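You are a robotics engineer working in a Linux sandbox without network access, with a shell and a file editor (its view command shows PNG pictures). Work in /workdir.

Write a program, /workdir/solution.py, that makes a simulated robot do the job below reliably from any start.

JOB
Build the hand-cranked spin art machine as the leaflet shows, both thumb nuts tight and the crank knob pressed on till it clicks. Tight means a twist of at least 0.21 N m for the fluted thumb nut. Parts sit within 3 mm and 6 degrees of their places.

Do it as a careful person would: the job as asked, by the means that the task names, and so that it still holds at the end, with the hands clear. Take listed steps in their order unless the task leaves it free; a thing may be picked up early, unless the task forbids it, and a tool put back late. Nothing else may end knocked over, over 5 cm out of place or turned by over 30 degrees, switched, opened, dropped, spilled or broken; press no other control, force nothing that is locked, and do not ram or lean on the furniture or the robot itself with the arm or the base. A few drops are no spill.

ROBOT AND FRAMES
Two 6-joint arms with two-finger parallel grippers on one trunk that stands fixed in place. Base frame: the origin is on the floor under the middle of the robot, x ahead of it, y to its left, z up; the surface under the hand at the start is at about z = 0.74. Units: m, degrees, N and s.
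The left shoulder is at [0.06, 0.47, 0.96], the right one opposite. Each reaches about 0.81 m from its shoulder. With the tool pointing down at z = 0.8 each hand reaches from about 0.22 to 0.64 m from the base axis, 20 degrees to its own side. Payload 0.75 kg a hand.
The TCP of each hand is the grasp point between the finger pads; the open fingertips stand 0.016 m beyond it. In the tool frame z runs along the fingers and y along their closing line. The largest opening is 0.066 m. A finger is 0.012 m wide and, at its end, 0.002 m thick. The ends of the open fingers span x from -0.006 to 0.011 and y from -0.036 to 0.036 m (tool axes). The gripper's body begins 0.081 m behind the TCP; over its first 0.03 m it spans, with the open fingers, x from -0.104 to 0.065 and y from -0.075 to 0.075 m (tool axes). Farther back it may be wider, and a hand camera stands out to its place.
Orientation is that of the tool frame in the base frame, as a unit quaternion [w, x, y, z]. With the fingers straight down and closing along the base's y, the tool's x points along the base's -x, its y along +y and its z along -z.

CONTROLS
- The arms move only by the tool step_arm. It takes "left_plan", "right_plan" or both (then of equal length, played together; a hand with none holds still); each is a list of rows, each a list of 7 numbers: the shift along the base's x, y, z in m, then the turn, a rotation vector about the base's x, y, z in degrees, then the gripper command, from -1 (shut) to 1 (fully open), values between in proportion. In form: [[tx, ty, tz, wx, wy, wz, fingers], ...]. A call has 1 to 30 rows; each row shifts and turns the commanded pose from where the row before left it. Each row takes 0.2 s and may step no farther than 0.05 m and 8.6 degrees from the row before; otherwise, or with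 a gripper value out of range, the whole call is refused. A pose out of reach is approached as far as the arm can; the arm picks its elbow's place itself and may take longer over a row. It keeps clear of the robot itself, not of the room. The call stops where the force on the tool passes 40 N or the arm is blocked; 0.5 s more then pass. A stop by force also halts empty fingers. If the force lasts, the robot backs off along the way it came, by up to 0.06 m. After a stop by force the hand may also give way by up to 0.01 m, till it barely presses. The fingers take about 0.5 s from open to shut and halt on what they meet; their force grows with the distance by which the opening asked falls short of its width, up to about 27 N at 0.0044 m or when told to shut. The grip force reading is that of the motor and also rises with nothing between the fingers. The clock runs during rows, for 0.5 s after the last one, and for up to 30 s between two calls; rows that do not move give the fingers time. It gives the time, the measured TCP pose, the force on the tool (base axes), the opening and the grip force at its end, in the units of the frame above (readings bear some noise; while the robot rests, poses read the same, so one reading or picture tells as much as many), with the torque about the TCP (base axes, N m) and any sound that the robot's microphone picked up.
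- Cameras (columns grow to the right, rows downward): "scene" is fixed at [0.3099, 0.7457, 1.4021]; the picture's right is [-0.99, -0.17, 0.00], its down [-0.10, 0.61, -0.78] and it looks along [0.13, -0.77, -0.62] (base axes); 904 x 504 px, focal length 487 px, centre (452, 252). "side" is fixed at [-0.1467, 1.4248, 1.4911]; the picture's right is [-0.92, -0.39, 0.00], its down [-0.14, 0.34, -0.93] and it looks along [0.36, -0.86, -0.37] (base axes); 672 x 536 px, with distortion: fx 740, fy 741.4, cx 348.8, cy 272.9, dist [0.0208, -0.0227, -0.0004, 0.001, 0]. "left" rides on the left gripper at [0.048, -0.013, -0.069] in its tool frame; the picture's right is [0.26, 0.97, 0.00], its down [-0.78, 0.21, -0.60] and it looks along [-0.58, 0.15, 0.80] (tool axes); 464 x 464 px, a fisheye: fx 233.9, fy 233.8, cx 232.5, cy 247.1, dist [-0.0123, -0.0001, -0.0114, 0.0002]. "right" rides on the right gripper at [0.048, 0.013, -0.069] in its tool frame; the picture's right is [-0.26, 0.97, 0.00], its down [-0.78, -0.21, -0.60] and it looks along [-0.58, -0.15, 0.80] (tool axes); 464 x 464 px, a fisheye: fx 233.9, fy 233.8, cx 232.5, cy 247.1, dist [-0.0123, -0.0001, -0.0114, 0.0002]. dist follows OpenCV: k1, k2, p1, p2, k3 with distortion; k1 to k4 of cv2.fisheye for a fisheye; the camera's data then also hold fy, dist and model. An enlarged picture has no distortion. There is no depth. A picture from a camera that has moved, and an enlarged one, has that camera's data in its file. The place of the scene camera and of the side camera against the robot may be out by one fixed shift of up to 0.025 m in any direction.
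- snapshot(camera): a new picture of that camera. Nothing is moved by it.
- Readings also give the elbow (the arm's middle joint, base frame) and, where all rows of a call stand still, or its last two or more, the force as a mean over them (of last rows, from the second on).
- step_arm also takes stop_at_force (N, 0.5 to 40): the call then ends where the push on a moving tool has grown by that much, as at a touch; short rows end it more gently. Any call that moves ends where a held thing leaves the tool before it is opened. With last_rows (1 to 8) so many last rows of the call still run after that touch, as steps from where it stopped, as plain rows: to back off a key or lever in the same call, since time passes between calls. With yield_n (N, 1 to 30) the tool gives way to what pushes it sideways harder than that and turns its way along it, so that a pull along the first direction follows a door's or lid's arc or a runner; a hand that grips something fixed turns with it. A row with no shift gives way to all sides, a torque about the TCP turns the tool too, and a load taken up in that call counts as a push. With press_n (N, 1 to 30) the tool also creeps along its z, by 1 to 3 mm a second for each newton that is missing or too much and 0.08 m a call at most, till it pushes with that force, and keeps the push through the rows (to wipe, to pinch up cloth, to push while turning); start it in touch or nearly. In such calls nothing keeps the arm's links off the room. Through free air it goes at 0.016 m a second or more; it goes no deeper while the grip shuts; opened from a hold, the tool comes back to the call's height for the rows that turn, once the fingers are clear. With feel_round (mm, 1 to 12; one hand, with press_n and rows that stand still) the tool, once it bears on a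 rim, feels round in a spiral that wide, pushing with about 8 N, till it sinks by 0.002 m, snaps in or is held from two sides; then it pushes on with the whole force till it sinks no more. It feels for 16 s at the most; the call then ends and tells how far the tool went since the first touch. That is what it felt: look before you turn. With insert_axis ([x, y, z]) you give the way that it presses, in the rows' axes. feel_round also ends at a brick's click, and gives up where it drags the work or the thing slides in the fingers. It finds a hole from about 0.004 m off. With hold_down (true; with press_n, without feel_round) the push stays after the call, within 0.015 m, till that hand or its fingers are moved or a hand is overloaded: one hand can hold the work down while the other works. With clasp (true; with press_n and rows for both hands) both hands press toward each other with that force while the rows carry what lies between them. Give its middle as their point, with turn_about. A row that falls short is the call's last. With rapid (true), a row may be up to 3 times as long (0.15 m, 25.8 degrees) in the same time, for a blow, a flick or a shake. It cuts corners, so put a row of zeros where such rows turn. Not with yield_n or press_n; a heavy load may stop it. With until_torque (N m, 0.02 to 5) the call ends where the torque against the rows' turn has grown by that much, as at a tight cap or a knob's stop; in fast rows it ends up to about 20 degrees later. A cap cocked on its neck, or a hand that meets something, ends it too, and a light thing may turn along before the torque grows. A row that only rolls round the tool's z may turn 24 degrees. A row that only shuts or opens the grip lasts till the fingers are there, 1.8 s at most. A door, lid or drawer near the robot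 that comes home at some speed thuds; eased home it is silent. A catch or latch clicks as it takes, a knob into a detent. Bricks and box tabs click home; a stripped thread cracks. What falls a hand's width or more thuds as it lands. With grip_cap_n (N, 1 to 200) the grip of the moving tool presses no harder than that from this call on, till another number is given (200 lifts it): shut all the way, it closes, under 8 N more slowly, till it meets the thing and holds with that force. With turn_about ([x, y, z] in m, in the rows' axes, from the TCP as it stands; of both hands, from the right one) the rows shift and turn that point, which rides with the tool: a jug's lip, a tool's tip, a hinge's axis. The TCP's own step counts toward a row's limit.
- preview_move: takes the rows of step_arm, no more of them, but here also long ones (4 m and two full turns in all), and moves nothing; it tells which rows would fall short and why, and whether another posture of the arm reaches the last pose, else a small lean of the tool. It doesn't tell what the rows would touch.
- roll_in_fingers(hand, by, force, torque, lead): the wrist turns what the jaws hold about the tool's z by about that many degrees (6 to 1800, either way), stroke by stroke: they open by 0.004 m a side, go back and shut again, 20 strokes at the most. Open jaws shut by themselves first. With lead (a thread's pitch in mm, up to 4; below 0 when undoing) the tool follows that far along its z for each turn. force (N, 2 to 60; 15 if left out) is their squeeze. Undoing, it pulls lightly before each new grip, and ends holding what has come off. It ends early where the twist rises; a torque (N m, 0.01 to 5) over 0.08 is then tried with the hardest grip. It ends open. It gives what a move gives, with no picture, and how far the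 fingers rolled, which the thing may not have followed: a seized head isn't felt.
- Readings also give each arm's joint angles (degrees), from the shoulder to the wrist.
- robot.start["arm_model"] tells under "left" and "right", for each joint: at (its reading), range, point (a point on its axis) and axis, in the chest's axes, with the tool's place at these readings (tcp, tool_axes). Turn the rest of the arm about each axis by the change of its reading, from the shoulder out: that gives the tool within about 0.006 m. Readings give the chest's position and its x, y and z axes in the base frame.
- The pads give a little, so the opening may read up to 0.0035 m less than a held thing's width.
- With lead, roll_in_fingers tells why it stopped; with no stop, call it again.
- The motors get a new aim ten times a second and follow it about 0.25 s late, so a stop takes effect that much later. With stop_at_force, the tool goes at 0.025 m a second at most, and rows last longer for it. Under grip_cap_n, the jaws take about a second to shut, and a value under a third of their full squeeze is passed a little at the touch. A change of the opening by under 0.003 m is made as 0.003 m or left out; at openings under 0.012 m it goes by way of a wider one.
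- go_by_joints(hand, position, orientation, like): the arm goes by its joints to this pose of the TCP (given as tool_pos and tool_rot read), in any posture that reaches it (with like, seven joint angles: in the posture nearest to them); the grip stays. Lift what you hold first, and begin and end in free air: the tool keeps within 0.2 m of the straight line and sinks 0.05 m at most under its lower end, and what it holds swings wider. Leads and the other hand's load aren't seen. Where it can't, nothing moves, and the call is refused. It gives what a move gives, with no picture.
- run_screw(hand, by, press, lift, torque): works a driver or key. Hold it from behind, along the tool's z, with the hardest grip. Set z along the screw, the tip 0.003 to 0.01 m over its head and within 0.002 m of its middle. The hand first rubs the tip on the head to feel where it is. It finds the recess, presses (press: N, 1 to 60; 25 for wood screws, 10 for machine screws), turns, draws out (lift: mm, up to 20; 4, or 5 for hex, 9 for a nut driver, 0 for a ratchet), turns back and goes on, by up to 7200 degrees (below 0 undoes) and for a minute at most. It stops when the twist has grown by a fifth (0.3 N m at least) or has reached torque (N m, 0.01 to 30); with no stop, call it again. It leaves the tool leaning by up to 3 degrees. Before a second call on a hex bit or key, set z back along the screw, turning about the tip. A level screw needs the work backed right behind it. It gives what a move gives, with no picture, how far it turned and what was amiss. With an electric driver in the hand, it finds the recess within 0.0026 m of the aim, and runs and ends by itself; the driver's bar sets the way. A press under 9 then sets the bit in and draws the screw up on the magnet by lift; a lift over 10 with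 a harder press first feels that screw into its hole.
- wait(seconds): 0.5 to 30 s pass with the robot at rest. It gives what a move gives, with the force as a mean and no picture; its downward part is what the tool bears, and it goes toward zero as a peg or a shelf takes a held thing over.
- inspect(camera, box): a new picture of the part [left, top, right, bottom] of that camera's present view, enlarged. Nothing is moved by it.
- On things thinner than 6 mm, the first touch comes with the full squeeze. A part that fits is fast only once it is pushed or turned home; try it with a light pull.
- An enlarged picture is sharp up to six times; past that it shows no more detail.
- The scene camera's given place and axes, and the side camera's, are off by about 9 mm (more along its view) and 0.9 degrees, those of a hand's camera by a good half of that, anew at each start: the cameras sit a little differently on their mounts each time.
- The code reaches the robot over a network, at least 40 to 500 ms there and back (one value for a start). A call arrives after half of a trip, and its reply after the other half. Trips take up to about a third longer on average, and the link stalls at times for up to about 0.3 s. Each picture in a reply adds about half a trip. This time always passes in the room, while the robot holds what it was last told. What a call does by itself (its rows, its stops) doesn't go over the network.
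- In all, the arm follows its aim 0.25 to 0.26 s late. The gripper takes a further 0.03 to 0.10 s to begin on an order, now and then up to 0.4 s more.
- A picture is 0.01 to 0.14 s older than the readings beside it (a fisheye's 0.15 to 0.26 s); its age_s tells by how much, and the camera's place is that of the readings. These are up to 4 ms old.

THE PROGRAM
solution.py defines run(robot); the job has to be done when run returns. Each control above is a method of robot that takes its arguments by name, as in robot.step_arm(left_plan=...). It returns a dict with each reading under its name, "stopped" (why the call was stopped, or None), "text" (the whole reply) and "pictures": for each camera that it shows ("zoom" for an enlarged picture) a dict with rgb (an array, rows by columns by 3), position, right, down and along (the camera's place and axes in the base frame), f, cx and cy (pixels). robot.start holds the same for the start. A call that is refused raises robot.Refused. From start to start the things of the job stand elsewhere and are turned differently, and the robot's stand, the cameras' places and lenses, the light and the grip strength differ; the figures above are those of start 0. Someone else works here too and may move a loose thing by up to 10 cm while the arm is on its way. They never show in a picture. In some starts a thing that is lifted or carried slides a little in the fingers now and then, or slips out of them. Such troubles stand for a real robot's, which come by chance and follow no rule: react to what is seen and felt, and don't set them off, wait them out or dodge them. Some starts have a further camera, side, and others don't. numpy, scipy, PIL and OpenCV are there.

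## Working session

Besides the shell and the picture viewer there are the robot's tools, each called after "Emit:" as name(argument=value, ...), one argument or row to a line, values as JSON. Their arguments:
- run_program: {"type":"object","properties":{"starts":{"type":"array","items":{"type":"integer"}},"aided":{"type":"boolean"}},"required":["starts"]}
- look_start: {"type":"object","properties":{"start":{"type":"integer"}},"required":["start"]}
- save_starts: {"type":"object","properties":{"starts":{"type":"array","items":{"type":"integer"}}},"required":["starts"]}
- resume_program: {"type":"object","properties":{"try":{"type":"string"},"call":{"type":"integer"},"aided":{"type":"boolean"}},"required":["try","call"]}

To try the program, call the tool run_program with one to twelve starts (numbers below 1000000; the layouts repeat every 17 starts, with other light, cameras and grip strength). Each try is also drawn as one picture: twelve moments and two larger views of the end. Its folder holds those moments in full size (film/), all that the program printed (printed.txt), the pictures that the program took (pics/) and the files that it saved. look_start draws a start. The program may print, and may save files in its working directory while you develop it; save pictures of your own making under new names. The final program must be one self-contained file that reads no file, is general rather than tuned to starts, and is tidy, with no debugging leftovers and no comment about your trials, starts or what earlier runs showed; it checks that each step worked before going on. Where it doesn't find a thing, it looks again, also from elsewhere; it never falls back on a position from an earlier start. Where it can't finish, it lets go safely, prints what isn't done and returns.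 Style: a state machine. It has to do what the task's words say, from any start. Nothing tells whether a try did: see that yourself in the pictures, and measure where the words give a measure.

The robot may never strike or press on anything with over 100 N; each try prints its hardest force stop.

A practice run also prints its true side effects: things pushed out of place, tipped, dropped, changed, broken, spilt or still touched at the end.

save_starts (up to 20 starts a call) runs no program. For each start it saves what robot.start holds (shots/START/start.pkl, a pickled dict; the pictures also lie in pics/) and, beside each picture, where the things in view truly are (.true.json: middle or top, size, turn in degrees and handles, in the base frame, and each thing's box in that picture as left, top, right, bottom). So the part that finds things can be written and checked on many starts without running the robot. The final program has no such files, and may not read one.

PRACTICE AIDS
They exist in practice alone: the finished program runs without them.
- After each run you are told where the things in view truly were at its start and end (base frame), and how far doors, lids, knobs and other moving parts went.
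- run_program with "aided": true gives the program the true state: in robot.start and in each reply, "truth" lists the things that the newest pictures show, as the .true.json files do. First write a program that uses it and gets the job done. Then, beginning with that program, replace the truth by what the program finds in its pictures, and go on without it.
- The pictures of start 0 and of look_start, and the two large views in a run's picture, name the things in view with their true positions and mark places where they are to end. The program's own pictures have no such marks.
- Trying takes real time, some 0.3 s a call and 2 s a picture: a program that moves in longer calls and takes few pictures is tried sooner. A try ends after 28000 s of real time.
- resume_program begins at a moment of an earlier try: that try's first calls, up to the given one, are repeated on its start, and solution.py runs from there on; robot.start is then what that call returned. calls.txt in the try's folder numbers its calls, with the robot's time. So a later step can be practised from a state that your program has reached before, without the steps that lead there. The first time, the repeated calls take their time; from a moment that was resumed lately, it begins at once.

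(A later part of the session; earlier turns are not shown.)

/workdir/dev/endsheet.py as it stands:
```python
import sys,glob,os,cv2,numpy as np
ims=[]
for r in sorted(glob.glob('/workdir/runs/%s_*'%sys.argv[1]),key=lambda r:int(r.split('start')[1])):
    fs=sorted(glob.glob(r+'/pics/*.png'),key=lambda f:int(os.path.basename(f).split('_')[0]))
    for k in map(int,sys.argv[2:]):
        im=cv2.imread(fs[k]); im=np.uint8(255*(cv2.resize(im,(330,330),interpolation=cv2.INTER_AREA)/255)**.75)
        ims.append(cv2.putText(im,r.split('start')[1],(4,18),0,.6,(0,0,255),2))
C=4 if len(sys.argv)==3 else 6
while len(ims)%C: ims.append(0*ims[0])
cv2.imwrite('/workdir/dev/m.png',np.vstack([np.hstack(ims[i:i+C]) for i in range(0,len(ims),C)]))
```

Emit:
run_program(
  starts=[116,117,118,119,120,121,122,123,124,125,126,127],
)

```text
start 116: the program ran to its end; ended at 1483 s after 1155 calls; force stops 0; side effects: none; picture: runs/035_start116/film.png
truly, at the start (base frame, m): spin art base middle [0.434, -0.112, 0.777], turned -92.0 degrees; brass bush middle [0.293, -0.153, 0.744], turned 168.0 degrees; brass bush middle [0.287, 0.159, 0.744], turned -110.0 degrees; brass bush middle [0.35, 0.14, 0.744], turned 94.0 degrees; crank gear middle [0.555, -0.431, 0.767], turned 176.0 degrees; double gear middle [0.444, -0.647, 0.755], turned -19.0 degrees; spindle gear middle [0.699, -0.442, 0.775], turned 24.0 degrees; spacer pillar middle [0.324, 0.069, 0.76], turned 137.0 degrees; spacer pillar middle [0.364, -0.455, 0.76], turned 56.0 degrees; bridge bar middle [0.573, -0.135, 0.75], turned -90.0 degrees; spin paint bottle middle [0.287, -0.605, 0.784], turned -47.0 degrees; spin paint bottle middle [0.549, -0.551, 0.784], turned -77.0 degrees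; splash bowl middle [0.403, 0.3, 0.766], turned 30.0 degrees; canvas cradle middle [0.388, -0.353, 0.752], turned 1.0 degrees; mini canvas middle [0.292, -0.46, 0.748], turned 86.0 degrees; guard ring middle [0.677, 0.295, 0.748], turned 170.0 degrees
truly, at the end (base frame, m): spin art base middle [0.433, -0.112, 0.777], turned -91.0 degrees; brass bush middle [0.431, -0.197, 0.761], turned 152.0 degrees; brass bush middle [0.433, -0.124, 0.761], turned 84.0 degrees; brass bush middle [0.435, -0.056, 0.761], turned 152.0 degrees; crank gear middle [0.431, -0.197, 0.792], turned -178.0 degrees; double gear middle [0.433, -0.124, 0.78], turned 52.0 degrees; spindle gear middle [0.435, -0.056, 0.8], turned 89.0 degrees; spacer pillar middle [0.437, 0.046, 0.777], turned 164.0 degrees; spacer pillar middle [0.428, -0.27, 0.777], turned 86.0 degrees; bridge bar middle [0.434, -0.111, 0.808], turned -92.0 degrees; spin paint bottle middle [0.387, 0.047, 0.801], turned 42.0 degrees; spin paint bottle middle [0.486, 0.044, 0.801], turned -17.0 degrees; splash bowl middle [0.436, -0.056, 0.832], turned 89.0 degrees; canvas cradle middle [0.434, -0.056, 0.835], turned 87.0 degrees; mini canvas middle [0.435, -0.055, 0.848], turned 87.0 degrees; guard ring middle [0.436, -0.055, 0.858], turned 155.0 degrees
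The nut holds a twist of 0.54 N m.
The nut holds a twist of 0.38 N m.
Done: all parts are in their seats, the nuts are tight and the knob has clicked.

start 117: the program ran to its end; ended at 1698 s after 1245 calls; force stops 0; side effects: none; picture: runs/035_start117/film.png
truly, at the start (base frame, m): spin art base middle [0.42, -0.013, 0.777], turned -88.0 degrees; brass bush middle [0.301, 0.21, 0.744], turned 102.0 degrees; brass bush middle [0.239, 0.186, 0.744], turned -169.0 degrees; brass bush middle [0.275, -0.211, 0.744], turned -5.0 degrees; crank gear middle [0.566, -0.304, 0.767], turned -91.0 degrees; double gear middle [0.507, -0.51, 0.755], turned 68.0 degrees; spindle gear middle [0.634, -0.409, 0.775], turned 24.0 degrees; spacer pillar middle [0.28, -0.078, 0.76], turned 6.0 degrees; spacer pillar middle [0.244, 0.054, 0.76], turned -53.0 degrees; bridge bar middle [0.574, -0.002, 0.75], turned -87.0 degrees; spin paint bottle middle [0.388, -0.441, 0.784], turned 176.0 degrees; spin paint bottle middle [0.31, -0.443, 0.784], turned -1.0 degrees; splash bowl middle [0.354, 0.325, 0.766], turned -90.0 degrees; canvas cradle middle [0.415, -0.256, 0.752], turned 5.0 degrees; mini canvas middle [0.389, -0.338, 0.748], turned 7.0 degrees; guard ring middle [0.633, 0.395, 0.748], turned 15.0 degrees
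truly, at the end (base frame, m): spin art base middle [0.417, -0.013, 0.777], turned -89.0 degrees; brass bush middle [0.416, 0.042, 0.761], turned -48.0 degrees; brass bush middle [0.419, -0.098, 0.761], turned -4.0 degrees; crank gear middle [0.419, -0.098, 0.792], turned -89.0 degrees; double gear middle [0.417, -0.025, 0.78], turned 119.0 degrees; spindle gear middle [0.416, 0.043, 0.8], turned 91.0 degrees; spacer pillar middle [0.42, -0.172, 0.777], turned -23.0 degrees; spacer pillar middle [0.414, 0.145, 0.777], turned 65.0 degrees; bridge bar middle [0.417, -0.013, 0.808], turned -89.0 degrees; spin paint bottle middle [0.365, 0.143, 0.801], turned -78.0 degrees; spin paint bottle middle [0.464, 0.146, 0.801], turned 104.0 degrees; splash bowl middle [0.416, 0.042, 0.832], turned -105.0 degrees; canvas cradle middle [0.416, 0.043, 0.835], turned 91.0 degrees; mini canvas middle [0.415, 0.042, 0.848], turned -89.0 degrees; guard ring middle [0.416, 0.043, 0.858], turned -44.0 degrees; crank arm middle [0.419, -0.115, 0.821], turned -90.0 degrees
The nut holds a twist of 0.40 N m.
The nut holds a twist of 0.46 N m.
Done: all parts are in their seats, the nuts are tight and the knob has clicked.

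start 118: the program ran to its end; ended at 1840 s after 1392 calls; force stops 0; side effects: none; picture: runs/035_start118/film.png
truly, at the start (base frame, m): spin art base middle [0.484, 0.05, 0.777], turned -90.0 degrees; brass bush middle [0.665, 0.083, 0.744], turned 71.0 degrees; brass bush middle [0.301, -0.147, 0.744], turned 26.0 degrees; brass bush middle [0.355, 0.041, 0.744], turned -59.0 degrees; crank gear middle [0.64, -0.237, 0.767], turned -4.0 degrees; double gear middle [0.489, -0.319, 0.755], turned -103.0 degrees; spindle gear middle [0.629, -0.386, 0.775], turned -162.0 degrees; spacer pillar middle [0.314, -0.02, 0.76], turned -2.0 degrees; spacer pillar middle [0.355, -0.088, 0.76], turned -27.0 degrees; bridge bar middle [0.604, 0.041, 0.75], turned -87.0 degrees; spin paint bottle middle [0.355, -0.21, 0.784], turned -8.0 degrees; spin paint bottle middle [0.321, -0.427, 0.784], turned -27.0 degrees; splash bowl middle [0.407, 0.407, 0.766], turned -95.0 degrees; canvas cradle middle [0.443, -0.18, 0.752], turned -1.0 degrees; mini canvas middle [0.476, -0.485, 0.748], turned 0.0 degrees; guard ring middle [0.636, 0.398, 0.748], turned -81.0 degrees
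truly, at the end (base frame, m): spin art base middle [0.482, 0.051, 0.777], turned -89.0 degrees; brass bush middle [0.482, 0.107, 0.761], turned 109.0 degrees; brass bush middle [0.483, 0.04, 0.761], turned 78.0 degrees; brass bush middle [0.484, -0.033, 0.761], turned -103.0 degrees; crank gear middle [0.483, -0.033, 0.792], turned 3.0 degrees; double gear middle [0.483, 0.039, 0.78], turned -98.0 degrees; spindle gear middle [0.482, 0.108, 0.8], turned -91.0 degrees; spacer pillar middle [0.484, -0.107, 0.777], turned -21.0 degrees; spacer pillar middle [0.481, 0.21, 0.777], turned 4.0 degrees; bridge bar middle [0.482, 0.051, 0.808], turned -90.0 degrees; spin paint bottle middle [0.431, 0.208, 0.801], turned 23.0 degrees; spin paint bottle middle [0.53, 0.21, 0.801], turned 136.0 degrees; splash bowl middle [0.482, 0.107, 0.832], turned -123.0 degrees; canvas cradle middle [0.482, 0.107, 0.835], turned 89.0 degrees; mini canvas middle [0.482, 0.107, 0.848], turned 89.0 degrees; guard ring middle [0.483, 0.108, 0.858], turned -125.0 degrees
The nut holds a twist of 0.40 N m.
Setback: the nut is not in its seat.
The nut holds a twist of 0.32 N m.
Setback: the teal bottle has slipped.
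Done: all parts are in their seats, the nuts are tight and the knob has clicked.

start 119: the program ran to its end; ended at 1527 s after 1222 calls; force stops 0; side effects: none; picture: runs/035_start119/film.png
truly, at the start (base frame, m): spin art base middle [0.499, -0.095, 0.777], turned -95.0 degrees; brass bush middle [0.304, -0.029, 0.744], turned -99.0 degrees; brass bush middle [0.347, 0.095, 0.744], turned -156.0 degrees; brass bush middle [0.321, -0.102, 0.744], turned -44.0 degrees; crank gear middle [0.696, -0.364, 0.767], turned -102.0 degrees; double gear middle [0.432, -0.588, 0.755], turned 72.0 degrees; spindle gear middle [0.662, -0.522, 0.775], turned 147.0 degrees; spacer pillar middle [0.287, 0.232, 0.76], turned 5.0 degrees; spacer pillar middle [0.362, -0.018, 0.76], turned -44.0 degrees; bridge bar middle [0.652, -0.084, 0.75], turned -88.0 degrees; spin paint bottle middle [0.371, -0.21, 0.784], turned -78.0 degrees; spin paint bottle middle [0.569, -0.452, 0.784], turned -5.0 degrees; splash bowl middle [0.404, 0.225, 0.766], turned -90.0 degrees; canvas cradle middle [0.451, -0.35, 0.752], turned -1.0 degrees; mini canvas middle [0.468, -0.449, 0.748], turned -168.0 degrees; guard ring middle [0.634, 0.327, 0.748], turned -168.0 degrees
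truly, at the end (base frame, m): spin art base middle [0.497, -0.095, 0.777], turned -95.0 degrees; brass bush middle [0.496, -0.106, 0.761], turned -117.0 degrees; brass bush middle [0.502, -0.038, 0.761], turned -159.0 degrees; brass bush middle [0.491, -0.179, 0.761], turned -48.0 degrees; crank gear middle [0.49, -0.179, 0.792], turned -96.0 degrees; double gear middle [0.496, -0.107, 0.78], turned 143.0 degrees; spindle gear middle [0.502, -0.039, 0.8], turned 174.0 degrees; spacer pillar middle [0.511, 0.063, 0.777], turned -17.0 degrees; spacer pillar middle [0.485, -0.252, 0.777], turned -91.0 degrees; bridge bar middle [0.497, -0.094, 0.808], turned -95.0 degrees; spin paint bottle middle [0.461, 0.066, 0.801], turned -171.0 degrees; spin paint bottle middle [0.56, 0.059, 0.801], turned 111.0 degrees; splash bowl middle [0.502, -0.038, 0.832], turned 42.0 degrees; canvas cradle middle [0.502, -0.038, 0.835], turned 82.0 degrees; mini canvas middle [0.501, -0.038, 0.848], turned 82.0 degrees; guard ring middle [0.503, -0.038, 0.858], turned -157.0 degrees
The nut holds a twist of 0.40 N m.
The nut holds a twist of 0.39 N m.
Done: all parts are in their seats, the nuts are tight and the knob has clicked.

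start 120: the program ran to its end; ended at 1937 s after 1274 calls; force stops 0; side effects: none; picture: runs/035_start120/film.png
truly, at the start (base frame, m): spin art base middle [0.418, 0.028, 0.777], turned -92.0 degrees; brass bush middle [0.243, 0.215, 0.744], turned 22.0 degrees; brass bush middle [0.284, 0.185, 0.744], turned -76.0 degrees; brass bush middle [0.258, -0.032, 0.744], turned -64.0 degrees; crank gear middle [0.546, -0.265, 0.767], turned -89.0 degrees; double gear middle [0.368, -0.459, 0.755], turned 32.0 degrees; spindle gear middle [0.591, -0.405, 0.775], turned -146.0 degrees; spacer pillar middle [0.259, -0.15, 0.76], turned 1.0 degrees; spacer pillar middle [0.267, 0.095, 0.76], turned 73.0 degrees; bridge bar middle [0.584, 0.013, 0.75], turned -86.0 degrees; spin paint bottle middle [0.275, -0.241, 0.784], turned 12.0 degrees; spin paint bottle middle [0.451, -0.327, 0.784], turned 86.0 degrees; splash bowl middle [0.34, 0.352, 0.766], turned -168.0 degrees; canvas cradle middle [0.368, -0.261, 0.752], turned -6.0 degrees; mini canvas middle [0.293, -0.344, 0.748], turned -2.0 degrees; guard ring middle [0.624, 0.423, 0.748], turned -110.0 degrees
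truly, at the end (base frame, m): spin art base middle [0.417, 0.029, 0.777], turned -92.0 degrees; brass bush middle [0.418, 0.085, 0.761], turned 169.0 degrees; brass bush middle [0.417, 0.017, 0.761], turned -62.0 degrees; brass bush middle [0.414, -0.055, 0.761], turned -171.0 degrees; crank gear middle [0.414, -0.055, 0.792], turned -2.0 degrees; double gear middle [0.416, 0.018, 0.78], turned 116.0 degrees; spindle gear middle [0.418, 0.085, 0.8], turned -91.0 degrees; spacer pillar middle [0.412, -0.129, 0.777], turned 76.0 degrees; spacer pillar middle [0.421, 0.187, 0.777], turned 73.0 degrees; bridge bar middle [0.417, 0.03, 0.808], turned -92.0 degrees; spin paint bottle middle [0.372, 0.189, 0.801], turned 26.0 degrees; spin paint bottle middle [0.471, 0.186, 0.801], turned -156.0 degrees; splash bowl middle [0.418, 0.086, 0.832], turned 160.0 degrees; canvas cradle middle [0.419, 0.085, 0.835], turned 89.0 degrees; mini canvas middle [0.419, 0.085, 0.848], turned 88.0 degrees; guard ring middle [0.419, 0.087, 0.858], turned -170.0 degrees
The nut holds a twist of 0.37 N m.
The nut holds a twist of 0.39 N m.
Done: all parts are in their seats, the nuts are tight and the knob has clicked.

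start 121: the program ran to its end; ended at 1930 s after 1412 calls; force stops 0; side effects: none; picture: runs/035_start121/film.png
truly, at the start (base frame, m): spin art base middle [0.384, -0.05, 0.777], turned -90.0 degrees; brass bush middle [0.212, -0.064, 0.744], turned 123.0 degrees; brass bush middle [0.235, 0.079, 0.744], turned -126.0 degrees; brass bush middle [0.209, 0.181, 0.744], turned 171.0 degrees; crank gear middle [0.513, -0.326, 0.767], turned -80.0 degrees; double gear middle [0.505, -0.478, 0.755], turned -71.0 degrees; spindle gear middle [0.379, -0.569, 0.775], turned 80.0 degrees; spacer pillar middle [0.278, -0.053, 0.76], turned -151.0 degrees; spacer pillar middle [0.277, 0.193, 0.76], turned 180.0 degrees; bridge bar middle [0.542, -0.035, 0.75], turned -91.0 degrees; spin paint bottle middle [0.272, -0.123, 0.784], turned -137.0 degrees; spin paint bottle middle [0.252, -0.479, 0.784], turned -38.0 degrees; splash bowl middle [0.302, 0.328, 0.766], turned -174.0 degrees; canvas cradle middle [0.388, -0.326, 0.752], turned -93.0 degrees; mini canvas middle [0.248, -0.395, 0.748], turned 170.0 degrees; guard ring middle [0.572, 0.391, 0.748], turned 150.0 degrees
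truly, at the end (base frame, m): spin art base middle [0.383, -0.051, 0.777], turned -90.0 degrees; brass bush middle [0.383, 0.005, 0.761], turned -104.0 degrees; brass bush middle [0.383, -0.136, 0.761], turned -40.0 degrees; brass bush middle [0.383, -0.063, 0.761], turned -64.0 degrees; crank gear middle [0.384, -0.136, 0.792], turned -96.0 degrees; double gear middle [0.383, -0.063, 0.78], turned -15.0 degrees; spindle gear middle [0.383, 0.005, 0.8], turned -178.0 degrees; spacer pillar middle [0.383, -0.209, 0.777], turned 171.0 degrees; spacer pillar middle [0.383, 0.107, 0.777], turned -172.0 degrees; bridge bar middle [0.383, -0.05, 0.808], turned -90.0 degrees; spin paint bottle middle [0.333, 0.107, 0.801], turned -106.0 degrees; spin paint bottle middle [0.433, 0.107, 0.801], turned 37.0 degrees; splash bowl middle [0.383, 0.006, 0.832], turned 156.0 degrees; canvas cradle middle [0.383, 0.005, 0.835], turned -89.0 degrees; mini canvas middle [0.383, 0.005, 0.848], turned 91.0 degrees; guard ring middle [0.383, 0.005, 0.858], turned 91.0 degrees
Setback: the fingers missed the bush.
Setback: the fingers missed the bush.
Setback: the fingers missed the bush.
Setback: the fingers missed the bush.
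Setback: the fingers missed the bush.
Setback: the bush does not go on.
The nut holds a twist of 0.42 N m.
The nut holds a twist of 0.47 N m.
Done: all parts are in their seats, the nuts are tight and the knob has clicked.

start 122: the program ran to its end; ended at 2411 s after 1492 calls; force stops 0; side effects: none; picture: runs/035_start122/film.png
truly, at the start (base frame, m): spin art base middle [0.478, -0.022, 0.777], turned -92.0 degrees; brass bush middle [0.345, -0.036, 0.744], turned -119.0 degrees; brass bush middle [0.304, 0.088, 0.744], turned 154.0 degrees; brass bush middle [0.329, -0.243, 0.744], turned -37.0 degrees; crank gear middle [0.597, -0.309, 0.767], turned -88.0 degrees; double gear middle [0.671, -0.481, 0.755], turned -177.0 degrees; spindle gear middle [0.518, -0.548, 0.775], turned -31.0 degrees; spacer pillar middle [0.368, 0.112, 0.76], turned 36.0 degrees; spacer pillar middle [0.323, 0.205, 0.76], turned 38.0 degrees; bridge bar middle [0.606, -0.055, 0.75], turned -92.0 degrees; spin paint bottle middle [0.476, -0.395, 0.784], turned -179.0 degrees; spin paint bottle middle [0.351, -0.346, 0.784], turned -122.0 degrees; splash bowl middle [0.417, 0.355, 0.766], turned 175.0 degrees; canvas cradle middle [0.452, -0.308, 0.752], turned 2.0 degrees; mini canvas middle [0.357, -0.465, 0.748], turned 104.0 degrees; guard ring middle [0.683, 0.378, 0.748], turned -78.0 degrees
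truly, at the end (base frame, m): spin art base middle [0.478, -0.022, 0.777], turned -92.0 degrees; brass bush middle [0.48, 0.034, 0.761], turned 99.0 degrees; crank gear middle [0.475, -0.107, 0.792], turned 1.0 degrees; double gear middle [0.477, -0.034, 0.78], turned -132.0 degrees; spindle gear middle [0.48, 0.033, 0.8], turned -3.0 degrees; spacer pillar middle [0.472, -0.18, 0.777], turned 17.0 degrees; spacer pillar middle [0.483, 0.136, 0.777], turned 48.0 degrees; bridge bar middle [0.477, -0.023, 0.808], turned -92.0 degrees; spin paint bottle middle [0.433, 0.138, 0.801], turned -63.0 degrees; spin paint bottle middle [0.533, 0.134, 0.801], turned -95.0 degrees; splash bowl middle [0.479, 0.033, 0.832], turned 171.0 degrees; canvas cradle middle [0.48, 0.034, 0.835], turned -93.0 degrees; mini canvas middle [0.478, 0.033, 0.848], turned 87.0 degrees; guard ring middle [0.479, 0.034, 0.858], turned -108.0 degrees; crank arm middle [0.475, -0.124, 0.821], turned -89.0 degrees; fluted thumb nut middle [0.483, 0.135, 0.816], turned 114.0 degrees
Setback: the nut is not in its seat.
The nut holds a twist of 0.43 N m.
The nut holds a twist of 0.44 N m.
Done: all parts are in their seats, the nuts are tight and the knob has clicked.

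start 123: the program ran to its end; ended at 1797 s after 1265 calls; force stops 0; side effects: none; picture: runs/035_start123/film.png
truly, at the start (base frame, m): spin art base middle [0.449, -0.062, 0.777], turned -91.0 degrees; brass bush middle [0.273, -0.066, 0.744], turned -172.0 degrees; brass bush middle [0.325, -0.078, 0.744], turned -162.0 degrees; brass bush middle [0.327, 0.024, 0.744], turned 27.0 degrees; crank gear middle [0.526, -0.323, 0.767], turned -90.0 degrees; double gear middle [0.449, -0.445, 0.755], turned -90.0 degrees; spindle gear middle [0.557, -0.432, 0.775], turned -128.0 degrees; spacer pillar middle [0.278, 0.046, 0.76], turned -40.0 degrees; spacer pillar middle [0.343, 0.125, 0.76], turned 36.0 degrees; bridge bar middle [0.572, -0.056, 0.75], turned -89.0 degrees; spin paint bottle middle [0.301, -0.276, 0.784], turned -133.0 degrees; spin paint bottle middle [0.546, -0.562, 0.784], turned -173.0 degrees; splash bowl middle [0.337, 0.297, 0.766], turned -77.0 degrees; canvas cradle middle [0.671, -0.355, 0.752], turned -106.0 degrees; mini canvas middle [0.317, -0.474, 0.748], turned 34.0 degrees; guard ring middle [0.568, 0.307, 0.748], turned -179.0 degrees
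truly, at the end (base frame, m): spin art base middle [0.449, -0.061, 0.777], turned -92.0 degrees; brass bush middle [0.449, -0.073, 0.761], turned -144.0 degrees; brass bush middle [0.446, -0.146, 0.761], turned -135.0 degrees; brass bush middle [0.45, -0.005, 0.761], turned -96.0 degrees; crank gear middle [0.446, -0.146, 0.792], turned -90.0 degrees; double gear middle [0.448, -0.073, 0.78], turned -46.0 degrees; spindle gear middle [0.45, -0.005, 0.8], turned -92.0 degrees; spacer pillar middle [0.444, -0.219, 0.777], turned -57.0 degrees; spacer pillar middle [0.453, 0.097, 0.777], turned 33.0 degrees; bridge bar middle [0.449, -0.062, 0.808], turned -91.0 degrees; spin paint bottle middle [0.402, 0.098, 0.801], turned 136.0 degrees; spin paint bottle middle [0.504, 0.095, 0.801], turned -54.0 degrees; splash bowl middle [0.451, -0.006, 0.832], turned -139.0 degrees; canvas cradle middle [0.45, -0.005, 0.835], turned -93.0 degrees; mini canvas middle [0.449, -0.005, 0.848], turned -93.0 degrees; guard ring middle [0.451, -0.007, 0.858], turned -166.0 degrees
The nut holds a twist of 0.42 N m.
Setback: stopped in row 5 (left hand): the held thing left the tool; the commanded pose is now the measured one.
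The nut holds a twist of 0.37 N m.
Setback: stopped in row 4 (right hand): the held thing left the tool; the commanded pose is now the measured one.
Done: all parts are in their seats, the nuts are tight and the knob has clicked.

start 124: the program ran to its end; ended at 1642 s after 1324 calls; force stops 0; side effects: none; picture: runs/035_start124/film.png
truly, at the start (base frame, m): spin art base middle [0.474, -0.011, 0.777], turned -88.0 degrees; brass bush middle [0.355, 0.011, 0.744], turned 89.0 degrees; brass bush middle [0.392, 0.236, 0.744], turned -23.0 degrees; brass bush middle [0.348, -0.183, 0.744], turned -167.0 degrees; crank gear middle [0.618, -0.28, 0.767], turned -74.0 degrees; double gear middle [0.48, -0.498, 0.755], turned 85.0 degrees; spindle gear middle [0.376, -0.505, 0.775], turned -138.0 degrees; spacer pillar middle [0.288, -0.286, 0.76], turned 117.0 degrees; spacer pillar middle [0.309, 0.02, 0.76], turned -116.0 degrees; bridge bar middle [0.606, -0.009, 0.75], turned -90.0 degrees; spin paint bottle middle [0.602, -0.424, 0.784], turned 25.0 degrees; spin paint bottle middle [0.341, -0.275, 0.784], turned 103.0 degrees; splash bowl middle [0.407, 0.383, 0.766], turned -73.0 degrees; canvas cradle middle [0.468, -0.267, 0.752], turned 3.0 degrees; mini canvas middle [0.37, -0.362, 0.748], turned 11.0 degrees; guard ring middle [0.715, 0.391, 0.748], turned 94.0 degrees
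truly, at the end (base frame, m): spin art base middle [0.472, -0.011, 0.777], turned -88.0 degrees; brass bush middle [0.475, -0.096, 0.761], turned 106.0 degrees; brass bush middle [0.473, -0.024, 0.761], turned -96.0 degrees; crank gear middle [0.474, -0.096, 0.792], turned 4.0 degrees; double gear middle [0.473, -0.023, 0.78], turned -172.0 degrees; spindle gear middle [0.47, 0.045, 0.8], turned 180.0 degrees; spacer pillar middle [0.468, 0.147, 0.777], turned -125.0 degrees; spacer pillar middle [0.476, -0.17, 0.777], turned -160.0 degrees; bridge bar middle [0.471, -0.01, 0.808], turned -88.0 degrees; spin paint bottle middle [0.417, 0.146, 0.801], turned 131.0 degrees; spin paint bottle middle [0.518, 0.148, 0.801], turned 134.0 degrees; splash bowl middle [0.47, 0.046, 0.832], turned -132.0 degrees; canvas cradle middle [0.47, 0.045, 0.835], turned 89.0 degrees; mini canvas middle [0.471, 0.045, 0.848], turned 89.0 degrees; guard ring middle [0.471, 0.046, 0.858], turned 21.0 degrees; crank arm middle [0.476, -0.113, 0.821], turned -85.0 degrees
The nut holds a twist of 0.31 N m.
The nut holds a twist of 0.49 N m.
Setback: stopped in row 7 (left hand): the held thing left the tool; the commanded pose is now the measured one.
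Done: all parts are in their seats, the nuts are tight and the knob has clicked.

start 125: the program ran to its end; ended at 1493 s after 1226 calls; force stops 0; side effects: none; picture: runs/035_start125/film.png
truly, at the start (base frame, m): spin art base middle [0.484, 0.0, 0.777], turned -90.0 degrees; brass bush middle [0.336, 0.157, 0.744], turned 28.0 degrees; brass bush middle [0.362, 0.026, 0.744], turned -99.0 degrees; brass bush middle [0.31, -0.153, 0.744], turned 85.0 degrees; crank gear middle [0.643, -0.293, 0.767], turned -115.0 degrees; double gear middle [0.448, -0.507, 0.755], turned 133.0 degrees; spindle gear middle [0.708, -0.419, 0.775], turned 168.0 degrees; spacer pillar middle [0.377, 0.094, 0.76], turned 125.0 degrees; spacer pillar middle [0.318, -0.285, 0.76], turned 86.0 degrees; bridge bar middle [0.595, 0.033, 0.75], turned -90.0 degrees; spin paint bottle middle [0.31, -0.477, 0.784], turned 81.0 degrees; spin paint bottle middle [0.599, -0.468, 0.784], turned -69.0 degrees; splash bowl middle [0.37, 0.378, 0.766], turned -180.0 degrees; canvas cradle middle [0.495, -0.278, 0.752], turned -110.0 degrees; mini canvas middle [0.353, -0.35, 0.748], turned -17.0 degrees; guard ring middle [0.585, 0.391, 0.748], turned 72.0 degrees
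truly, at the end (base frame, m): spin art base middle [0.483, 0.001, 0.777], turned -90.0 degrees; brass bush middle [0.483, 0.057, 0.761], turned 88.0 degrees; brass bush middle [0.483, -0.011, 0.761], turned -65.0 degrees; crank gear middle [0.483, -0.084, 0.792], turned -90.0 degrees; double gear middle [0.483, -0.011, 0.78], turned -143.0 degrees; spindle gear middle [0.483, 0.057, 0.8], turned -91.0 degrees; spacer pillar middle [0.483, 0.159, 0.777], turned 140.0 degrees; spacer pillar middle [0.483, -0.158, 0.777], turned 86.0 degrees; bridge bar middle [0.483, 0.001, 0.808], turned -90.0 degrees; spin paint bottle middle [0.433, 0.159, 0.801], turned -175.0 degrees; spin paint bottle middle [0.532, 0.159, 0.801], turned 51.0 degrees; splash bowl middle [0.483, 0.056, 0.832], turned 150.0 degrees; canvas cradle middle [0.483, 0.056, 0.835], turned -90.0 degrees; mini canvas middle [0.483, 0.057, 0.848], turned 90.0 degrees; guard ring middle [0.483, 0.055, 0.858], turned 57.0 degrees; crank arm middle [0.484, -0.101, 0.821], turned -90.0 degrees
The nut holds a twist of 0.41 N m.
The nut holds a twist of 0.48 N m.
Done: all parts are in their seats, the nuts are tight and the knob has clicked.

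start 126: the program ran to its end; ended at 1764 s after 1125 calls; force stops 0; side effects: none; picture: runs/035_start126/film.png
truly, at the start (base frame, m): spin art base middle [0.363, 0.087, 0.777], turned -87.0 degrees; brass bush middle [0.208, 0.132, 0.744], turned -62.0 degrees; brass bush middle [0.307, 0.341, 0.744], turned -177.0 degrees; brass bush middle [0.246, -0.053, 0.744], turned -134.0 degrees; crank gear middle [0.478, -0.171, 0.767], turned -91.0 degrees; double gear middle [0.399, -0.295, 0.755], turned -90.0 degrees; spindle gear middle [0.409, -0.437, 0.775], turned -108.0 degrees; spacer pillar middle [0.242, 0.181, 0.76], turned 33.0 degrees; spacer pillar middle [0.268, -0.142, 0.76], turned 22.0 degrees; bridge bar middle [0.516, 0.099, 0.75], turned 94.0 degrees; spin paint bottle middle [0.27, -0.189, 0.784], turned -31.0 degrees; spin paint bottle middle [0.541, -0.326, 0.784], turned 114.0 degrees; splash bowl middle [0.295, 0.504, 0.766], turned 4.0 degrees; canvas cradle middle [0.627, -0.243, 0.752], turned 95.0 degrees; mini canvas middle [0.249, -0.341, 0.748], turned 6.0 degrees; guard ring middle [0.515, 0.459, 0.748], turned -95.0 degrees
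truly, at the end (base frame, m): spin art base middle [0.362, 0.087, 0.777], turned -87.0 degrees; brass bush middle [0.367, 0.002, 0.761], turned 157.0 degrees; crank gear middle [0.366, 0.002, 0.792], turned -85.0 degrees; double gear middle [0.363, 0.075, 0.78], turned -16.0 degrees; spindle gear middle [0.359, 0.143, 0.8], turned 94.0 degrees; spacer pillar middle [0.369, -0.071, 0.777], turned 54.0 degrees; bridge bar middle [0.362, 0.088, 0.808], turned -87.0 degrees; spin paint bottle middle [0.305, 0.243, 0.801], turned 2.0 degrees; spin paint bottle middle [0.405, 0.247, 0.801], turned -123.0 degrees; splash bowl middle [0.359, 0.144, 0.832], turned -55.0 degrees; canvas cradle middle [0.36, 0.143, 0.835], turned 93.0 degrees; mini canvas middle [0.36, 0.142, 0.848], turned -87.0 degrees; guard ring middle [0.359, 0.144, 0.858], turned -139.0 degrees; crank arm middle [0.368, -0.014, 0.821], turned -84.0 degrees; fluted thumb nut middle [0.37, -0.071, 0.816], turned -31.0 degrees; fluted thumb nut middle [0.355, 0.245, 0.816], turned 4.0 degrees
The nut holds a twist of 0.42 N m.
The nut holds a twist of 0.49 N m.
Done: all parts are in their seats, the nuts are tight and the knob has clicked.

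start 127: the program ran to its end; ended at 1673 s after 1239 calls; force stops 0; side effects: none; picture: runs/035_start127/film.png
truly, at the start (base frame, m): spin art base middle [0.395, -0.106, 0.777], turned -90.0 degrees; brass bush middle [0.263, -0.075, 0.744], turned -55.0 degrees; brass bush middle [0.246, -0.123, 0.744], turned -31.0 degrees; brass bush middle [0.241, -0.202, 0.744], turned -176.0 degrees; crank gear middle [0.526, -0.4, 0.767], turned -90.0 degrees; double gear middle [0.521, -0.571, 0.755], turned -145.0 degrees; spindle gear middle [0.425, -0.454, 0.775], turned -176.0 degrees; spacer pillar middle [0.285, 0.075, 0.76], turned 1.0 degrees; spacer pillar middle [0.288, -0.012, 0.76], turned 82.0 degrees; bridge bar middle [0.52, -0.086, 0.75], turned -90.0 degrees; spin paint bottle middle [0.274, -0.274, 0.784], turned 94.0 degrees; spin paint bottle middle [0.233, -0.327, 0.784], turned 159.0 degrees; splash bowl middle [0.311, 0.278, 0.766], turned -90.0 degrees; canvas cradle middle [0.377, -0.338, 0.752], turned -4.0 degrees; mini canvas middle [0.321, -0.445, 0.748], turned 13.0 degrees; guard ring middle [0.591, 0.326, 0.748], turned -158.0 degrees
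truly, at the end (base frame, m): spin art base middle [0.395, -0.106, 0.777], turned -91.0 degrees; brass bush middle [0.395, -0.118, 0.761], turned 140.0 degrees; brass bush middle [0.394, -0.191, 0.761], turned -136.0 degrees; brass bush middle [0.396, -0.05, 0.761], turned 64.0 degrees; crank gear middle [0.394, -0.191, 0.792], turned -94.0 degrees; double gear middle [0.395, -0.118, 0.78], turned -79.0 degrees; spindle gear middle [0.395, -0.05, 0.8], turned -95.0 degrees; spacer pillar middle [0.397, 0.052, 0.777], turned 17.0 degrees; spacer pillar middle [0.393, -0.264, 0.777], turned 53.0 degrees; bridge bar middle [0.394, -0.107, 0.808], turned -91.0 degrees; spin paint bottle middle [0.347, 0.052, 0.801], turned 123.0 degrees; spin paint bottle middle [0.446, 0.052, 0.801], turned -167.0 degrees; splash bowl middle [0.395, -0.052, 0.832], turned -60.0 degrees; canvas cradle middle [0.395, -0.05, 0.835], turned 89.0 degrees; mini canvas middle [0.395, -0.051, 0.848], turned 89.0 degrees; guard ring middle [0.396, -0.052, 0.858], turned -127.0 degrees
The nut holds a twist of 0.34 N m.
The nut holds a twist of 0.46 N m.
Setback: stopped in row 5 (right hand): the held thing left the tool; the commanded pose is now the measured one.
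Setback: stopped in row 4 (right hand): the held thing left the tool; the commanded pose is now the measured one.
Done: all parts are in their seats, the nuts are tight and the knob has clicked.
```

```bash
cd /workdir && python3 dev/lg.py 035 | cut -c1-260 | head -70; python3 dev/endsheet.py 035 -4
```

```text
035_start116 |9@519 tw0.35 tw0.54 |10@610 sd tw0.35 tw0.38 |17@968 sd |18@1041 sd snap |19@1125 
   1155(1483s) END done 19 real 2793 cpu 150 rss 246
035_start117 |4@244 feed11@283 ease |9@491 tw0.38 tw0.40 |10@581 sd tw0.37 tw0.46 |11@717 sd |12@790 sd |14@893 sd |17@1036 sd |18@1114 sd sd snap |19@1235 
   1245(1698s) END done 19 real 3069 cpu 180 rss 247
035_start118 |0@90 feed17@135 |5@360 sd |8@546 feed10@600 |9@605 tw0.39 tw0.40 |10@699 tw False -0.07 
   794(1022s) SETBACK the nut is not in its seat
   tw False 0.17 tw0.37 tw0.32 |11@849 
   863(1105s) SETBACK the teal bottle has slipped
   search sd |12@934 sd |14@1032 sd |15@1107 sd |17@1205 sd |18@1280 sd snap |19@1382 
   1392(1840s) END done 19 real 3470 cpu 203 rss 248
035_start119 |7@400 feed15@450 ease |8@501 push |9@573 tw0.37 tw0.40 |10@666 sd tw0.32 tw0.39 |11@788 sd |13@889 search |17@1054 sd |18@1127 sd snap |19@1213 
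   1222(1527s) END done 19 real 2924 cpu 145 rss 248
035_start120 |3@220 search |4@271 ease feed12@333 ease |9@536 tw0.31 tw0.37 |10@631 sd tw0.34 tw0.39 |11@751 sd |12@814 sd |14@918 sd |15@986 search sd |17@1094 sd |18@1169 sd snap |19@1264 
   1274(1937s) END done 19 real 3352 cpu 191 rss 245
035_start121 |0@70 
   85(127s) SETBACK the fingers missed the bush
   99(147s) SETBACK the fingers missed the bush
   113(171s) SETBACK the fingers missed the bush
   127(196s) SETBACK the fingers missed the bush
   ease |1@187 
   199(299s) SETBACK the fingers missed the bush
   |2@247 feed10@280 
   280(409s) SETBACK the bush does not go on
   |4@375 ease |5@438 ease |8@607 ease |9@671 tw0.39 tw0.42 |10@766 sd tw0.36 tw0.47 |11@903 sd sd |17@1199 sd |18@1275 snap |19@1331 
   1412(1930s) END done 19 real 3810 cpu 210 rss 246
035_start122 |3@237 search |4@285 feed12@331 ease |5@350 ease ease |8@538 push |9@609 
   663(919s) SETBACK the nut is not in its seat
   search tw0.35 tw0.43 |10@759 sd topple search sd topple search search sd tw0.32 tw0.44 |11@1001 sd |12@1078 sd |17@1286 sd |18@1360 sd snap |19@1452 
   1492(2410s) END done 19 real 3991 cpu 380 rss 249
035_start123 |9@456 tw0.41 tw0.42 |10@551 sd 
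   599 ! step_arm | stopped in row 5 (left hand): the held thing left the tool; the commanded pose is now the measured one [([0.3931, 0.0
   599(787s) SETBACK stopped in row 5 (left hand): the held thing left the tool; the commanded pose is now the measured one
   search search search sd tw0.38 tw0.37 |11@748 sd |17@996 sd 
   1051 ! step_arm | stopped in row 4 (right hand): the held thing left the tool; the commanded pose is now the measured one [([0.2869, 0.
   1051(1490s) SETBACK stopped in row 4 (right hand): the held thing left the tool; the commanded pose is now the measured on
   search sd topple search sd |18@1167 sd snap |19@1256 
   1265(1797s) END done 19 real 3109 cpu 235 rss 250
035_start124 |2@167 search |4@245 feed11@281 ease |7@406 sd |9@543 tw0.31 tw0.31 |10@632 sd tw0.37 tw0.49 |11@758 sd |12@828 sd |14@928 sd |15@1007 sd |16@1078 
   1097 ! step_arm | stopped in row 7 (left hand): the held thing left the tool; the commanded pose is now the measured one [([0.6515, 0.3
   1097(1340s) SETBACK stopped in row 7 (left hand): the held thing left the tool; the commanded pose is now the measured one
   search |17@1147 sd |18@1218 sd snap |19@1314 
   1324(1642s) END done 19 real 2960 cpu 170 rss 247
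035_start125 |5@295 feed14@337 ease |9@510 tw0.34 tw0.41 |10@594 sd tw0.42 tw0.48 |11@717 sd |12@780 sd |14@885 sd |15@954 sd |18@1099 sd snap |19@1194 
   1226(1493s) END done 19 real 2815 cpu 151 rss 246
035_start126 |4@269 ease |9@529 tw0.35 tw0.42 |10@621 tw0.49 tw0.49 |11@706 sd |12@769 sd |18@1028 sd snap |19@1115 
   1125(1764s) END done 19 real 3134 cpu 153 rss 248
035_start127 |5@272 feed12@310 ease |8@427 ease |9@495 tw0.42 tw0.34 |10@590 sd sd sd tw0.33 tw0.46 |14@889 
   911 ! step_arm | stopped in row 5 (right hand): the held thing left the tool; the commanded pose is now the measured one [([0.4, -0.30
   911(1208s) SETBACK stopped in row 5 (right hand): the held thing left the tool; the commanded pose is now the measured on
   search |17@1026 sd 
   1081 ! step_arm | stopped in row 4 (right hand): the held thing left the tool; the commanded pose is now the measured one [([0.2937, 0.
   1081(1432s) SETBACK stopped in row 4 (right hand): the held thing left the tool; the commanded pose is now the measured on
   search |18@1122 sd snap |19@1209 
   1239(1673s) END done 19 real 3003 cpu 171 rss 248
```

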